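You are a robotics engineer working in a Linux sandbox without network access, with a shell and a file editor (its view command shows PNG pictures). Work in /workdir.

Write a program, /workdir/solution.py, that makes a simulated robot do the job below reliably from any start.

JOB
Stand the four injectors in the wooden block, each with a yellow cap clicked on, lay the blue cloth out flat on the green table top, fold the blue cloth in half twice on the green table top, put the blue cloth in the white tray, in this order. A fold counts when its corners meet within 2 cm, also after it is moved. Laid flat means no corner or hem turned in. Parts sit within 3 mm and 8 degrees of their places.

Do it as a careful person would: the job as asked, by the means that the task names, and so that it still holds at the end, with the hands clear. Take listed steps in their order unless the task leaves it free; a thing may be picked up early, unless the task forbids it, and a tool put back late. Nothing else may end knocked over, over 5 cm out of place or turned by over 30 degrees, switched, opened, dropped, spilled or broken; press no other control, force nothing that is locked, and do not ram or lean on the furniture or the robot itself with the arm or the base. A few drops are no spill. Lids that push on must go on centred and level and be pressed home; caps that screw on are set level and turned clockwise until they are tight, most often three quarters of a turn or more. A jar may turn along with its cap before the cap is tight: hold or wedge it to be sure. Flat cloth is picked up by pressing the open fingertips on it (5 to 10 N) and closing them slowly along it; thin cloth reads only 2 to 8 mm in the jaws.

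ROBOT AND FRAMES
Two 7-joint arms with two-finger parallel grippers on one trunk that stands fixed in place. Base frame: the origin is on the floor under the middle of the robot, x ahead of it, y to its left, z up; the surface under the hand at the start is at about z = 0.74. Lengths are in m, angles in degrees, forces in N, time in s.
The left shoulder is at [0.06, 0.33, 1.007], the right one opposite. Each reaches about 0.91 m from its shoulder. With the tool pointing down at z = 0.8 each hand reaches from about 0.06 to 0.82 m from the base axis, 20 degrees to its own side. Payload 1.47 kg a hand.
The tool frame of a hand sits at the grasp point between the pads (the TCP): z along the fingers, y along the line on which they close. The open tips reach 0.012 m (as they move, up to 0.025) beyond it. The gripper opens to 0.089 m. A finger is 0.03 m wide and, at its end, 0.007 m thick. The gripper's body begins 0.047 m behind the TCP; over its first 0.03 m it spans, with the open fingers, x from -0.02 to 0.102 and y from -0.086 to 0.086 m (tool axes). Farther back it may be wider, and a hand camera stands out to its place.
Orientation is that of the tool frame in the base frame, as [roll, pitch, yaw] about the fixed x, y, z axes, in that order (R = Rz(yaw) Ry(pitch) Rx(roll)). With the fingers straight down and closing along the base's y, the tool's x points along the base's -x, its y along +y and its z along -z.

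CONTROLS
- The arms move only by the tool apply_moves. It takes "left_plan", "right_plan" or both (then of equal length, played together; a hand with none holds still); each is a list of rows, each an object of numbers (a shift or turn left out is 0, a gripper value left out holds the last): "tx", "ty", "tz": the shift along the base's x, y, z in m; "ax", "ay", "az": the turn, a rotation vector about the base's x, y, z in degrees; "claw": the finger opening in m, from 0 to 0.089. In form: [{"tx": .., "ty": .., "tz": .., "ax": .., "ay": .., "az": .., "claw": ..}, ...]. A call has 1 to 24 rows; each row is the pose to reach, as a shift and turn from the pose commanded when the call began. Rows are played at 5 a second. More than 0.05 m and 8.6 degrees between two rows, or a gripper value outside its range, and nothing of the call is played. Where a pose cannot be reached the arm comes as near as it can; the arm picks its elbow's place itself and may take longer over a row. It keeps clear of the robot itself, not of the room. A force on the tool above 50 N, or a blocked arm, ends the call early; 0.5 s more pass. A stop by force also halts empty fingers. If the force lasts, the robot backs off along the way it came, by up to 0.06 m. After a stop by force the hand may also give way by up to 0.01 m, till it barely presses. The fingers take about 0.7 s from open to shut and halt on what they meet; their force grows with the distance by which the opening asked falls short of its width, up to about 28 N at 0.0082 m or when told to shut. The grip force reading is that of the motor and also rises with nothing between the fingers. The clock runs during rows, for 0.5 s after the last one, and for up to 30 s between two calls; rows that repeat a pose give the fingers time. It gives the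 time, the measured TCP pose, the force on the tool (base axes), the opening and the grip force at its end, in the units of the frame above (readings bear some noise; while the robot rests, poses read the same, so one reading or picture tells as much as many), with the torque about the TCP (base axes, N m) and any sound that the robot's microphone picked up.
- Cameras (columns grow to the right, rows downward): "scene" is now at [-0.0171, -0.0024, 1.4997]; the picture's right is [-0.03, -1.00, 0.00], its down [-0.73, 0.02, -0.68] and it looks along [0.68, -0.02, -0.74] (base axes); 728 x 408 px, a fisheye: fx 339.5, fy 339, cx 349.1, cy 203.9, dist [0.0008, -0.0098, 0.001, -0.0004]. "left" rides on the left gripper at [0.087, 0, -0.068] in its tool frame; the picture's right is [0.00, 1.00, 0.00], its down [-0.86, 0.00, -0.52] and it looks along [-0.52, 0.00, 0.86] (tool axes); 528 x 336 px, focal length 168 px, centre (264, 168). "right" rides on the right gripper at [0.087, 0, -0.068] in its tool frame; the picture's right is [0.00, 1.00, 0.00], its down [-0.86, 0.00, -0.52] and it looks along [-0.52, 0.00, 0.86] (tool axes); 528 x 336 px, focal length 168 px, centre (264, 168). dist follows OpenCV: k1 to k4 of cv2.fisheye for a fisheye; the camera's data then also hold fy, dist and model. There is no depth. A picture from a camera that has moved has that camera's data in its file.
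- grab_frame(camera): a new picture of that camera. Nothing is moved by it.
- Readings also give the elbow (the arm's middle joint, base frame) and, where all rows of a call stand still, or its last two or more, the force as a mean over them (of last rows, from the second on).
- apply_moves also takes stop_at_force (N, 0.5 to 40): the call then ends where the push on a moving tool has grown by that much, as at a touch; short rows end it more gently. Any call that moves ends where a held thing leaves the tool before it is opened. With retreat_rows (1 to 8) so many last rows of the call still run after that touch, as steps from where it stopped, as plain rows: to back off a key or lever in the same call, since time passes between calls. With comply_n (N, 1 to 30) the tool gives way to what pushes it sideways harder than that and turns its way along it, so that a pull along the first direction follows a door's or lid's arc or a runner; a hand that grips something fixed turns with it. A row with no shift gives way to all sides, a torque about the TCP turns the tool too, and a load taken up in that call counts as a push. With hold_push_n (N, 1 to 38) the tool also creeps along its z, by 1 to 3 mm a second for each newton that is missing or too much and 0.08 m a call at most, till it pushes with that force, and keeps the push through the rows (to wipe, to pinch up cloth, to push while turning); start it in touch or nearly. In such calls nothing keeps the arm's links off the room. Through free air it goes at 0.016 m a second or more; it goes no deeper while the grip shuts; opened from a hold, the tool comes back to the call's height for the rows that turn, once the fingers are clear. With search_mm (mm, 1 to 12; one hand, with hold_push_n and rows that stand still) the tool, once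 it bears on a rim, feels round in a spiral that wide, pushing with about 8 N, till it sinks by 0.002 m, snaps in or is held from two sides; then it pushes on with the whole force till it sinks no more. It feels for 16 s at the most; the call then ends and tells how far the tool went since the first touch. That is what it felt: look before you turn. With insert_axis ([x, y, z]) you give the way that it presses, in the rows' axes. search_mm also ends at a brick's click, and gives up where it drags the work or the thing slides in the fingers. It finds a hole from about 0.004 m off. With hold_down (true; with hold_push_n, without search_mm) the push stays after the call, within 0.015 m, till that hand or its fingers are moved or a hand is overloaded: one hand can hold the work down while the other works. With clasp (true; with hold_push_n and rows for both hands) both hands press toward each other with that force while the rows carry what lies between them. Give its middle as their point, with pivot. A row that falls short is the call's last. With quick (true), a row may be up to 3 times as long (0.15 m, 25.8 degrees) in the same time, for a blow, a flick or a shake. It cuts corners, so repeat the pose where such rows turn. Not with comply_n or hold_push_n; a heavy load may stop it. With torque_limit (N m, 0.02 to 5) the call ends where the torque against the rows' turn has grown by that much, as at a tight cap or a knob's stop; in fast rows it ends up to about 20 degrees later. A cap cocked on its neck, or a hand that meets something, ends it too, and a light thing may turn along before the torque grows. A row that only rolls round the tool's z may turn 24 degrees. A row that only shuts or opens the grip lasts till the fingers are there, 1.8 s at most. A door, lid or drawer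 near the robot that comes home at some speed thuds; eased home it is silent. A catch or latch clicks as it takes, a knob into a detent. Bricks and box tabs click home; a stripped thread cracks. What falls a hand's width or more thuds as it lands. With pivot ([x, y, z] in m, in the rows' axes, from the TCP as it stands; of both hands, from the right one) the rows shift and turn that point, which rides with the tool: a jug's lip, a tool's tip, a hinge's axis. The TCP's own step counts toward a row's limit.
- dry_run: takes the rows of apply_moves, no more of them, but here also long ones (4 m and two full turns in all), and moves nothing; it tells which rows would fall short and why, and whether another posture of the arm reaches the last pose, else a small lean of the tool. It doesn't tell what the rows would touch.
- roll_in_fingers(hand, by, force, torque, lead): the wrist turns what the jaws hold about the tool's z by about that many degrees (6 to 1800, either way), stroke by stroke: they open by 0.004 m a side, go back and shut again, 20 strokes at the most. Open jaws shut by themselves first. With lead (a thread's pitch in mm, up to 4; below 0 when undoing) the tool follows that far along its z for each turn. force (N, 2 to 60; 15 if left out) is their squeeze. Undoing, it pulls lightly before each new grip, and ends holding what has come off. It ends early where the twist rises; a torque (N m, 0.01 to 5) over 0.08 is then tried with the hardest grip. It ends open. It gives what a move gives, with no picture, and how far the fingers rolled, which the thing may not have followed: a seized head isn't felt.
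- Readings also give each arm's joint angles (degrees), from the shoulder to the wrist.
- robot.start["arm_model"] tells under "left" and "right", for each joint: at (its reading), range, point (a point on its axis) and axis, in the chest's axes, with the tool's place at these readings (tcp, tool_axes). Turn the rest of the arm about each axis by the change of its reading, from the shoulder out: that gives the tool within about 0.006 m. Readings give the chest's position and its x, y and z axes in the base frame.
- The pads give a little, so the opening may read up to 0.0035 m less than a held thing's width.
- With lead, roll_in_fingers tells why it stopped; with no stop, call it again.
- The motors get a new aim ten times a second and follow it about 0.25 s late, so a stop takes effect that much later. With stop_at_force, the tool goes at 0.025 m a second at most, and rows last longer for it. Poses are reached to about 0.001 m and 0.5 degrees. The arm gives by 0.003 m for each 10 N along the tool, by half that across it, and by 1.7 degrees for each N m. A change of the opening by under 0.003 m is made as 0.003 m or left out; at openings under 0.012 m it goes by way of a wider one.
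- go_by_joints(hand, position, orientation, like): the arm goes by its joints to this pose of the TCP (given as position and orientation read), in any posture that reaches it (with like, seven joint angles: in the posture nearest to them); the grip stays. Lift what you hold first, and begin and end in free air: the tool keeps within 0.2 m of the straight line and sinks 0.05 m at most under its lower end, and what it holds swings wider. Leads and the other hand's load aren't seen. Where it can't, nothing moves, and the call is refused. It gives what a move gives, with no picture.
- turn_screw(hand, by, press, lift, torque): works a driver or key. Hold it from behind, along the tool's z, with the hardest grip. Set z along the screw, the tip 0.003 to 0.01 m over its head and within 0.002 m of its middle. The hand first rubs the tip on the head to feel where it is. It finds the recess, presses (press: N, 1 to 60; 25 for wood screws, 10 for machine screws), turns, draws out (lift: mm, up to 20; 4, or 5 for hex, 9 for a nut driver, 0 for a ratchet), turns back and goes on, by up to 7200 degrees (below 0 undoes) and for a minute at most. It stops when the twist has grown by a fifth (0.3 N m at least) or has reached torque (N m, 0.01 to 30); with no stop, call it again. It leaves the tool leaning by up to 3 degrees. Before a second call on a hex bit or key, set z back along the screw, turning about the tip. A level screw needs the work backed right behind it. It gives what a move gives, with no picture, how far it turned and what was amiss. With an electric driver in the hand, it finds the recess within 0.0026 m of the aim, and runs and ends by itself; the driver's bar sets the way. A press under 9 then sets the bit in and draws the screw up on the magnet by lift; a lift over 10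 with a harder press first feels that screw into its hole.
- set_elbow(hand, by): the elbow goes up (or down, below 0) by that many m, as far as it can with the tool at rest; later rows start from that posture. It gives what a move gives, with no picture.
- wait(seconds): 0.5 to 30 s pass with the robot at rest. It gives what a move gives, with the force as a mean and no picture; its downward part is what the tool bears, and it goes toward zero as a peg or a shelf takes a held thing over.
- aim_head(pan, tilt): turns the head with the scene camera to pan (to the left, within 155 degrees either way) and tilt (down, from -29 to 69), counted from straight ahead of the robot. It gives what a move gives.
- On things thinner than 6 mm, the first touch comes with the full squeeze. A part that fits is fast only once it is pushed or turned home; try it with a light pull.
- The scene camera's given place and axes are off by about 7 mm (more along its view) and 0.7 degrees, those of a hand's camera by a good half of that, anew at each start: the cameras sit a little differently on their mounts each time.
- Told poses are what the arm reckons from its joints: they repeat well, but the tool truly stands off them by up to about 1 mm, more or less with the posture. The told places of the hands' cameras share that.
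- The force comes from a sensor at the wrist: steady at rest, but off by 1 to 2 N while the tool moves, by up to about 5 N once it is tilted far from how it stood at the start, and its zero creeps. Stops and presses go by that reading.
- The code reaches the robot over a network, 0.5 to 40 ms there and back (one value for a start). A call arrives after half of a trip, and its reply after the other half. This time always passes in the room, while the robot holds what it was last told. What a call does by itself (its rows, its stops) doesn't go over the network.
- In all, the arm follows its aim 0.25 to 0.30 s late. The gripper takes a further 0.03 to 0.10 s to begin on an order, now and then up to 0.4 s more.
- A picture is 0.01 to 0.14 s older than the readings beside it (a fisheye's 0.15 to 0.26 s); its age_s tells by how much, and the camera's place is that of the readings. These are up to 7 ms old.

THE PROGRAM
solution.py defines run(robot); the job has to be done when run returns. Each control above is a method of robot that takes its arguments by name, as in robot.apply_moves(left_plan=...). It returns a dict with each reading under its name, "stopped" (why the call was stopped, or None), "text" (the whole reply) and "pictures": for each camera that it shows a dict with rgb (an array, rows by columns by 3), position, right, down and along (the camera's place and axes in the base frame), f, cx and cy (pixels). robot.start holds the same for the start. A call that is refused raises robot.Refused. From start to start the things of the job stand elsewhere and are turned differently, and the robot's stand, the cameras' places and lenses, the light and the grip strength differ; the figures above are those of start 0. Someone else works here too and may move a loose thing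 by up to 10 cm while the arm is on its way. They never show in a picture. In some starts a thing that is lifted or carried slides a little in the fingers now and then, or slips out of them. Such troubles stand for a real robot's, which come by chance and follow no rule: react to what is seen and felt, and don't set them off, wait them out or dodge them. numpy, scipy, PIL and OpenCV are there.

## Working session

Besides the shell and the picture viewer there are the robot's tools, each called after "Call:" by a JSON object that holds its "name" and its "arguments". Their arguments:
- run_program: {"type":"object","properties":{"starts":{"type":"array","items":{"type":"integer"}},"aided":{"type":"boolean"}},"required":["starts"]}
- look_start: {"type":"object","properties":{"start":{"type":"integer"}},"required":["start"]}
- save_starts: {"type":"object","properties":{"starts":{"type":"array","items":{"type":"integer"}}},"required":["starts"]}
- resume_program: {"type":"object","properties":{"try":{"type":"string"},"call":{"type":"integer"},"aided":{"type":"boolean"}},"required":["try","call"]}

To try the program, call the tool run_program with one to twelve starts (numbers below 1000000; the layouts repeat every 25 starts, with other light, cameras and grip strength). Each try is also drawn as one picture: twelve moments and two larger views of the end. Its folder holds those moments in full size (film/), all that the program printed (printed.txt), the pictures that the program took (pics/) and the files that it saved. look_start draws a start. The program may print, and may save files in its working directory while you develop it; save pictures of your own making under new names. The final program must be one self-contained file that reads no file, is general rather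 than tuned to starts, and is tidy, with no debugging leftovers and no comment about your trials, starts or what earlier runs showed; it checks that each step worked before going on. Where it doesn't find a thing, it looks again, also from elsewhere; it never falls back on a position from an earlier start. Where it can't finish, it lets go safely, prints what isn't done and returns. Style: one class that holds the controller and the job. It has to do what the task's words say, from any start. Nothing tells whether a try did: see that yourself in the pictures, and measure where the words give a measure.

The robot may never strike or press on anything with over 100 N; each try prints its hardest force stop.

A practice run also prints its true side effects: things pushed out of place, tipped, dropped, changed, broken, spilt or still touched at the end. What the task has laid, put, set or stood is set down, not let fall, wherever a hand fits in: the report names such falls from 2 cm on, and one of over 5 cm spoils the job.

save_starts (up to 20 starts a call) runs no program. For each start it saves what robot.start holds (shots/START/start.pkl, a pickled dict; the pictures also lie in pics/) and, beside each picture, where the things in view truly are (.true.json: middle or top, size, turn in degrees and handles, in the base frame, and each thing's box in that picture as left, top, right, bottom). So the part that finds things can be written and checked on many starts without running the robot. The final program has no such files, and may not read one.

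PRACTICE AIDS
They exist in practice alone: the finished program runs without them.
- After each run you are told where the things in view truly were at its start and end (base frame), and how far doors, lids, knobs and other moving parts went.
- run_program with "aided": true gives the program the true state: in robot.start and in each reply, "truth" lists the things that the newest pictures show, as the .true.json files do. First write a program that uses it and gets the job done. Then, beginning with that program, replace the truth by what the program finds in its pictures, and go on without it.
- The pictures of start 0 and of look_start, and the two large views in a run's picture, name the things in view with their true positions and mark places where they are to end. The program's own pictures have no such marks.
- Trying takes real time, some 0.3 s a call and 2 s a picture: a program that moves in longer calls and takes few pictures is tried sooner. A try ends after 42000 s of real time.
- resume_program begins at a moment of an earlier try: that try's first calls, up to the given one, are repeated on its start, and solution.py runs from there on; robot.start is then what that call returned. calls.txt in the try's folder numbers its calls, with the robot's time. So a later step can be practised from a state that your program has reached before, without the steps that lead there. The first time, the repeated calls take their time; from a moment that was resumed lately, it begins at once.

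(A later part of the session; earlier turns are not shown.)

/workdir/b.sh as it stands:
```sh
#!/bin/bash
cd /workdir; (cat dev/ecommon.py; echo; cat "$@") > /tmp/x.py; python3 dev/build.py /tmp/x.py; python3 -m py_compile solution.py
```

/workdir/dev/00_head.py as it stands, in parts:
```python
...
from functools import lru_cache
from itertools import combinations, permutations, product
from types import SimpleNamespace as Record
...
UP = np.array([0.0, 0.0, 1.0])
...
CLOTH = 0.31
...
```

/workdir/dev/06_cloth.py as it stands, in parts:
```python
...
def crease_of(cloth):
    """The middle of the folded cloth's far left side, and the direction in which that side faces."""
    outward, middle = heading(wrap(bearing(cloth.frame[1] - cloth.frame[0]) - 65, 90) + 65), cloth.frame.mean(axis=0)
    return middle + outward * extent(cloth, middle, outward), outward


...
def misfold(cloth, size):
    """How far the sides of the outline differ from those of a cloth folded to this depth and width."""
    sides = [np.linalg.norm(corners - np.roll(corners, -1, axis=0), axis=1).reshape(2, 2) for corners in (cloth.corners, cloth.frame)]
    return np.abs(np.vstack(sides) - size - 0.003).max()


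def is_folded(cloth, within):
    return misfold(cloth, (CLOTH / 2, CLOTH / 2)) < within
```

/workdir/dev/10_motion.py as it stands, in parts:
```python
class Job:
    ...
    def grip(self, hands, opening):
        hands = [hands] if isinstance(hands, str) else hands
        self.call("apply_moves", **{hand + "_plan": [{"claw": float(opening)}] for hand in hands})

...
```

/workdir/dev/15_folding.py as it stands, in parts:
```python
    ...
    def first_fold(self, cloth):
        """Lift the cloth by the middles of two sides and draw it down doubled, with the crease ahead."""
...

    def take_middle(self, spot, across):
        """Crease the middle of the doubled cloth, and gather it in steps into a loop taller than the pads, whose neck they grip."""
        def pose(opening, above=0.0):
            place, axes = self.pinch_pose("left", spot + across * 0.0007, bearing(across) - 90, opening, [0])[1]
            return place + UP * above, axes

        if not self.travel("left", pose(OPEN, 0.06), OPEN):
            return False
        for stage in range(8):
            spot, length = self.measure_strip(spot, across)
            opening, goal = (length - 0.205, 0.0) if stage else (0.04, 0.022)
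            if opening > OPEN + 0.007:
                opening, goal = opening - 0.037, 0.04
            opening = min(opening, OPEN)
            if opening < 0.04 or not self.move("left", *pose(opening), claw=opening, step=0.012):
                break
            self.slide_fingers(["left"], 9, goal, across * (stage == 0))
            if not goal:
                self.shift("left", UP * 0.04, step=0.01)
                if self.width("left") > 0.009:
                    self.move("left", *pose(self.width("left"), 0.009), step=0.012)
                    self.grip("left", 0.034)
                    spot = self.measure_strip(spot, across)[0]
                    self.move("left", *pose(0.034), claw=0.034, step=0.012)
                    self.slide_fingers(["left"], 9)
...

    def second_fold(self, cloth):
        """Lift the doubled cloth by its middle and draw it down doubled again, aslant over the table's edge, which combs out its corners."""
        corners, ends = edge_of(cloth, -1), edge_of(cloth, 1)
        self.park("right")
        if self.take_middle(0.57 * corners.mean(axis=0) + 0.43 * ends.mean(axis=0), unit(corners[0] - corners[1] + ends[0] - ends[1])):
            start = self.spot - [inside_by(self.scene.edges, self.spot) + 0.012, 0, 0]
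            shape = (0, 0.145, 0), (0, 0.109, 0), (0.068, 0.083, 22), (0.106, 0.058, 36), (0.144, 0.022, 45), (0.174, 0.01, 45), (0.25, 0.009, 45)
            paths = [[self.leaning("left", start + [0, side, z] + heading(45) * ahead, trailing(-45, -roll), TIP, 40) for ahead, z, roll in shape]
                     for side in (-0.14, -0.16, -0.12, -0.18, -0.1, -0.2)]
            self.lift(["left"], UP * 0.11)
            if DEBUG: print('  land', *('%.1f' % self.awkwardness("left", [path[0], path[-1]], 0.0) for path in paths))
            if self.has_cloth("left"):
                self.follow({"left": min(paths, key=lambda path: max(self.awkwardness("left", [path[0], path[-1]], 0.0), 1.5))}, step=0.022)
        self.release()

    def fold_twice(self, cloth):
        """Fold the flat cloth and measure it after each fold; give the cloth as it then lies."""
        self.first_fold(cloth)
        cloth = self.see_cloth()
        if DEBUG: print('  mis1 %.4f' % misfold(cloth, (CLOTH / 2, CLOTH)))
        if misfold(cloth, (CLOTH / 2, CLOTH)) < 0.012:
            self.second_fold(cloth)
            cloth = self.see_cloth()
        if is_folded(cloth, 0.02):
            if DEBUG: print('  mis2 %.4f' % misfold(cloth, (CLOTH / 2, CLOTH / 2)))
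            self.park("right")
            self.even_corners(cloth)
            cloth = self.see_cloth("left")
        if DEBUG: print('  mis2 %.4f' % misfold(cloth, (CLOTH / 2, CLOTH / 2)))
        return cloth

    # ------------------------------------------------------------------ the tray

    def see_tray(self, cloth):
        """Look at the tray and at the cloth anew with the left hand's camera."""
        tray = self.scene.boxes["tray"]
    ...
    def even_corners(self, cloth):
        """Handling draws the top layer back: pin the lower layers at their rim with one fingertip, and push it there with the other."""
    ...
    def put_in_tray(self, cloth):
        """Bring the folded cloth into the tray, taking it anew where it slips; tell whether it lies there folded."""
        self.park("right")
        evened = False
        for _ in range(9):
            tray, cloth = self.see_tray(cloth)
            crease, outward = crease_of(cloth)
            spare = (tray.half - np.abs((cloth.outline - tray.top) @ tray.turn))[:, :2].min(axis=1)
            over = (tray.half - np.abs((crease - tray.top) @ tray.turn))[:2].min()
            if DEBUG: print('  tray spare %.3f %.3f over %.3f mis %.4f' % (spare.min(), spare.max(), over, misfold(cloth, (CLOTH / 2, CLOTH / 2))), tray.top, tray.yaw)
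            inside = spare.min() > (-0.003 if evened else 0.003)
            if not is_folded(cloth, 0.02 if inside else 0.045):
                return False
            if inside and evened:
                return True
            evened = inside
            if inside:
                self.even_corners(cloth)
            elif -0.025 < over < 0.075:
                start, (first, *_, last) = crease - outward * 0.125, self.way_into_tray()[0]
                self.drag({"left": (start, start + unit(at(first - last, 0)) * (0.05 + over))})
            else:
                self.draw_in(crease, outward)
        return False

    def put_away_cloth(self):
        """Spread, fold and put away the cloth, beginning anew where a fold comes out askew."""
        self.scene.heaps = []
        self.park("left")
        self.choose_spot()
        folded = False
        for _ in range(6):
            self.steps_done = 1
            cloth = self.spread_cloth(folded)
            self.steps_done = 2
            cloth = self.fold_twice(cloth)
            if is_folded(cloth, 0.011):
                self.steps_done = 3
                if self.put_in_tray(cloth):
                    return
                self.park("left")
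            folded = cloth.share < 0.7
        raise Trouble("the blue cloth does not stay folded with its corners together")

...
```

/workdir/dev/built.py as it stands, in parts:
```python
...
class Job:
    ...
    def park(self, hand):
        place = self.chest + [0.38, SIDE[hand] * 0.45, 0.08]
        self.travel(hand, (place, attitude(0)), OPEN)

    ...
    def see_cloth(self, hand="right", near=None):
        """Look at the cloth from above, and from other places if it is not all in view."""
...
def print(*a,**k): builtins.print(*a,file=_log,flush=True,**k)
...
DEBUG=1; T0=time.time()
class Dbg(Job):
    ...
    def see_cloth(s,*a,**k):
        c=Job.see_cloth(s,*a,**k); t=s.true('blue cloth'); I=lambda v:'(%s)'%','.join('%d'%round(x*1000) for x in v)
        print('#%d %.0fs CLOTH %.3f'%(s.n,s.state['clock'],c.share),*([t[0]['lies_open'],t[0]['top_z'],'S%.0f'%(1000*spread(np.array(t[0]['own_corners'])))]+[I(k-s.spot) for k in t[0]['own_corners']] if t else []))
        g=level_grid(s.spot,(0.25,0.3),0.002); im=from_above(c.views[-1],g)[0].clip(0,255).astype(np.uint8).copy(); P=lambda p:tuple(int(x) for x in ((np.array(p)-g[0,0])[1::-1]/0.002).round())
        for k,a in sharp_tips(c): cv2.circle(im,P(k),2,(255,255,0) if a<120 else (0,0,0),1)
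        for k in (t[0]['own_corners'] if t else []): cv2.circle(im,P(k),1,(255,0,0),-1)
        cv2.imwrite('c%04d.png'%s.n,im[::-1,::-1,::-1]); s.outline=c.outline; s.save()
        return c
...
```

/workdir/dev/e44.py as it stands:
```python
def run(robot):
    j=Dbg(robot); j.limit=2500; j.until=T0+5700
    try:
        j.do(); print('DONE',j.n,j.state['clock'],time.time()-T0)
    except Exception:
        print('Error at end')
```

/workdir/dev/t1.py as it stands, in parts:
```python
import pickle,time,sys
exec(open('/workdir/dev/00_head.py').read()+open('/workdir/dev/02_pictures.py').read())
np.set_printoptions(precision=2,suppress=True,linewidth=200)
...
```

```bash
cd /workdir && python3 dev/an1.py 109 0 | cut -c3-
```

```text
141:257 n6 S7 m5 len162 wid163 rw162 notch5 sh270 (-4,0)(-6,-2)(-3,3)
138:257 n364 S7 m6 len163 wid164 rw164 notch8 sh271 (-2,0)(-4,-1)(1,2)
109:200 n329 S9 m6 len164 wid162 rw162 notch4 sh275 (-6,-3)(-7,0)(-5,-1)
110:239 n1092 S9 m6 len164 wid162 rw160 notch3 sh272 (-9,0)(-8,0)(-5,2)
110:235 n1007 S11 m7 len165 wid164 rw164 notch6 sh274 (-8,0)(-9,-2)(-1,-1)
110:231 n986 S11 m8 len166 wid162 rw161 notch5 sh274 (-9,-1)(-9,-3)(-5,0)
111:208 n46 S11 m6 len164 wid164 rw162 notch4 sh273 (-6,0)(-9,-2)(-4,1)
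115:252 n279 S11 m10 len168 wid164 rw164 notch6 sh279 (-6,2)(-10,-2)(-3,3)
123:284 n401 S11 m6 len162 wid164 rw164 notch6 sh272 (-7,-4)(-9,-5)(-5,-6)
109:208 n282 S12 m4 len162 wid162 rw160 notch4 sh272 (-6,1)(-10,-3)(-6,0)
110:232 n790 S12 m8 len166 wid161 rw161 notch6 sh273 (-7,0)(-10,-3)(-3,0)
110:233 n1124 S12 m6 len163 wid164 rw164 notch6 sh272 (-8,-2)(-11,-3)(-6,0)
109:203 n303 S13 m6 len164 wid164 rw164 notch6 sh276 (-8,-5)(-8,-6)(-2,-7)
123:283 n281 S14 m4 len162 wid162 rw162 notch4 sh272 (9,1)(-1,-2)(3,3)
115:256 n281 S14 m6 len164 wid162 rw162 notch6 sh276 (-10,-4)(-11,-5)(-3,-6)
109:206 n320 S15 m8 len164 wid166 rw166 notch8 sh276 (-9,-4)(-10,-7)(-5,-8)
110:237 n1313 S15 m6 len164 wid162 rw162 notch6 sh275 (-8,-2)(-13,-6)(-6,-4)
115:257 n265 S15 m8 len166 wid161 rw161 notch6 sh274 (-9,0)(-12,-5)(-4,-2)
138:256 n293 S16 m9 len161 wid167 rw167 notch8 sh277 (-9,-8)(-9,-9)(-9,-10)
109:202 n285 S16 m8 len166 wid166 rw164 notch5 sh276 (11,3)(0,-5)(6,0)
109:204 n269 S17 m6 len160 wid164 rw160 notch6 sh267 (-5,5)(-16,4)(-15,2)
138:256 n269 S17 m9 len164 wid167 rw167 notch8 sh277 (-9,-7)(-8,-9)(-2,-11)
115:263 n408 S17 m4 len162 wid162 rw162 notch7 sh274 (-11,-5)(-13,-4)(-9,-9)
123:277 n433 S19 m8 len164 wid166 rw166 notch7 sh276 (12,1)(-2,-10)(0,-7)
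109:214 n266 S19 m12 len170 wid162 rw162 notch6 sh277 (-17,-4)(-16,-9)(-7,-3)
138:262 n243 S19 m10 len168 wid162 rw162 notch10 sh271 (-9,2)(-17,-7)(-6,0)
123:289 n276 S21 m6 len164 wid160 rw158 notch3 sh269 (-17,-2)(-20,-5)(-14,-4)
123:251 n234 S22 m14 len162 wid172 rw172 notch7 sh278 (-11,-6)(-13,-15)(-7,-16)
109:204 n642 S23 m13 len164 wid161 rw161 notch3 sh261 (-8,5)(-14,15)(1,9)
140:251 n43 S23 m14 len172 wid161 rw158 notch10 sh274 (-20,-1)(-21,-4)(-11,12)
110:227 n849 S23 m11 len169 wid165 rw165 notch13 sh275 (19,11)(10,11)(12,13)
109:213 n488 S24 m9 len163 wid167 rw167 notch7 sh275 (-1,0)(17,-11)(2,7)
139:251 n41 S24 m12 len170 wid160 rw157 notch10 sh271 (-21,-1)(-23,-4)(-12,9)
123:250 n342 S24 m14 len162 wid172 rw172 notch11 sh273 (-14,-9)(-19,-13)(-16,-12)
123:278 n290 S25 m14 len162 wid172 rw172 notch10 sh278 (-11,-8)(-15,-16)(-11,-16)
138:251 n206 S28 m23 len181 wid160 rw156 notch15 sh281 (-21,0)(-22,-2)(0,13)
139:251 n9 S28 m23 len181 wid160 rw157 notch16 sh280 (-21,0)(-22,-2)(0,13)
140:251 n9 S28 m23 len181 wid160 rw157 notch16 sh280 (-21,0)(-22,-2)(0,13)
138:252 n298 S29 m25 len153 wid172 rw172 notch14 sh245 (-5,1)(-14,2)(12,14)
110:225 n1096 S29 m7 len163 wid165 rw165 notch4 sh272 (-22,14)(-22,18)(-18,20)
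140:251 n22 S30 m21 len179 wid163 rw158 notch16 sh280 (-22,-1)(-22,-3)(1,13)
123:285 n286 S31 m20 len178 wid172 rw172 notch16 sh288 (17,-14)(8,-1)(20,14)
138:255 n333 S31 m20 len178 wid161 rw160 notch15 sh277 (-21,-3)(6,9)(-17,-6)
115:250 n483 S31 m4 len162 wid162 rw162 notch4 sh271 (-24,12)(-24,15)(-22,21)
123:279 n332 S36 m23 len173 wid167 rw166 notch20 sh270 (-28,-21)(-14,-16)(-18,-30)
109:207 n462 S40 m21 len179 wid164 rw163 notch6 sh296 (-9,1)(23,0)(28,5)
109:212 n283 S45 m20 len178 wid162 rw160 notch14 sh268 (-19,-3)(16,9)(23,10)
110:233 n752 S46 m20 len178 wid170 rw170 notch18 sh271 (13,-21)(32,11)(40,15)
115:255 n306 S56 m48 len186 wid160 rw160 notch21 sh279 (-13,-14)(-48,-21)(-17,-52)
123:286 n373 S58 m17 len175 wid170 rw170 notch18 sh279 (-44,37)(-40,39)(-18,49)
109:211 n404 S59 m16 len163 wid165 rw163 notch8 sh267 (-58,2)(-49,3)(-50,4)
```

```bash
cd /workdir && python3 - <<'PY'
p='dev/15_folding.py'; s=open(p).read()
s=s.replace('''    def take_middle(self, spot, across):
        """Crease the middle of the doubled cloth, and gather it in steps into a loop taller than the pads, whose neck they grip."""''','''    def take_middle(self, spot, across, sharp):
        """Crease the middle of the doubled cloth, and gather it in steps into a loop taller than the pads, whose neck they grip."""''')
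s=s.replace("(0.04, 0.022)\n","(0.04, 0.022 if sharp else 0.028)\n")
s=s.replace("opening - 0.037, 0.04\n","opening - 0.037, 0.04 if sharp else 0.038\n")
s=s.replace("across * (stage == 0))","across * (sharp and stage == 0))")
s=s.replace("def second_fold(self, cloth):","def second_fold(self, cloth, sharp):").replace("ends[0] - ends[1])):","ends[0] - ends[1]), sharp):")
a=s.index('    def fold_twice('); b=s.index('    # ------------------------------------------------------------------ the tray')
s=s[:a]+'''    def fold_twice(self, cloth):
        """Fold the flat cloth and measure it after each fold; give the cloth as it then lies. A limp cloth needs a sharp crease."""
        self.first_fold(cloth)
        cloth = self.see_cloth()
        if DEBUG: print('  mis1 %.4f' % misfold(cloth, (CLOTH / 2, CLOTH)))
        if misfold(cloth, (CLOTH / 2, CLOTH)) > 0.0125:
            return cloth
        sharp = next(self.creases)
        self.second_fold(cloth, sharp)
        cloth = self.see_cloth()
        if DEBUG: print('  mis2 %.4f' % misfold(cloth, (CLOTH / 2, CLOTH / 2)))
        if sharp and is_folded(cloth, 0.026):
            self.park("right")
            self.even_corners(cloth)
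            self.park("left")
            cloth = self.see_cloth()
            if DEBUG: print('  mis2 %.4f' % misfold(cloth, (CLOTH / 2, CLOTH / 2)))
        return cloth

'''+s[b:]
s=s.replace('''            if not is_folded(cloth, 0.02 if inside else 0.045):
                return False
            if inside and evened:
                return True
''','''            if not is_folded(cloth, 0.03 if inside else 0.045):
                return False
            if inside and evened:
                return is_folded(cloth, 0.021) and is_flush(cloth)
''')
s=s.replace("        for _ in range(6):\n            self.steps_done = 1","        for _ in range(10):\n            self.steps_done = 1")
s=s.replace("if is_folded(cloth, 0.011):","if is_folded(cloth, 0.011) and is_flush(cloth, 0.001):")
s=s.replace("        folded = False\n","        folded, self.creases = False, cycle((False, True, True))\n")
open(p,'w').write(s)
p='dev/06_cloth.py'; s=open(p).read()
s=s.rstrip('\n')+'''


def is_flush(cloth, slack=0.0):
    """Whether no layer of the folded cloth sticks out, and the place where its corners meet is a full corner."""
    outward = crease_of(cloth)[1]
    ahead, aside = cloth.outline @ outward, cloth.outline @ np.cross(UP, outward)
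    rear = aside[ahead < ahead.min() + 0.07]
    notch = np.hypot(ahead - ahead.min(), aside - rear.max()).min()
    return max(notch - 0.008, np.ptp(ahead) - CLOTH / 2 - 0.0125, np.ptp(rear) - CLOTH / 2 - 0.015) < slack


'''
open(p,'w').write(s)
p='dev/00_head.py'; s=open(p).read()
s=s.replace("combinations, permutations","combinations, cycle, permutations")
open(p,'w').write(s)
PY
sed -n 1,27p dev/10_motion.py; sed -i 's/j.limit=2500; j.until=T0+5700/j.limit=3500; j.until=T0+8400/' dev/e44.py; ./b.sh dev/e44.py; nproc
```

```text
class Job:
    """The controller of the two arms, and the job that they do."""

    def __init__(self, robot):
        self.robot = robot
        self.state = robot.start
        self.models = {hand: Record(**{key: np.array(value, float) for key, value in robot.start["arm_model"][hand].items()})
                       for hand in HANDS}
        self.chest = np.array(robot.start["chest position"], float)
        self.mounts = {hand: np.zeros(6) for hand in HANDS}
        self.gains = {hand: np.ones(3, np.float32) for hand in HANDS}
        self.scene = Record(table=0.74, boxes={}, things=[], heaps=[], edges=None, area=None)
        self.heard = ""
        self.least_room = ROOMY
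        self.failed = []
        self.doubted = []
        self.tipped = []
        self.slid = {}
        self.clicked = set()
        self.spot = None
        self.taken = None
        self.facing = {}
        self.steps_done = 0

    # ------------------------------------------------------------------ readings

2
```

```bash
cd /workdir && python3 - <<'PY'
p='dev/15_folding.py'; s=open(p).read()
s=s.replace("        folded, self.creases = False, cycle((False, True, True))\n","        folded = False\n")
s=s.replace("        sharp = next(self.creases)\n","        sharp, self.gathers = self.gathers % 3 > 0, self.gathers + 1\n")
open(p,'w').write(s)
p='dev/00_head.py'; s=open(p).read()
s=s.replace("combinations, cycle, permutations","combinations, permutations")
open(p,'w').write(s)
p='dev/10_motion.py'; s=open(p).read()
s=s.replace("        self.facing = {}\n","        self.facing = {}\n        self.gathers = 0\n")
open(p,'w').write(s)
PY
./b.sh dev/e44.py
```

```text
(no output)
```

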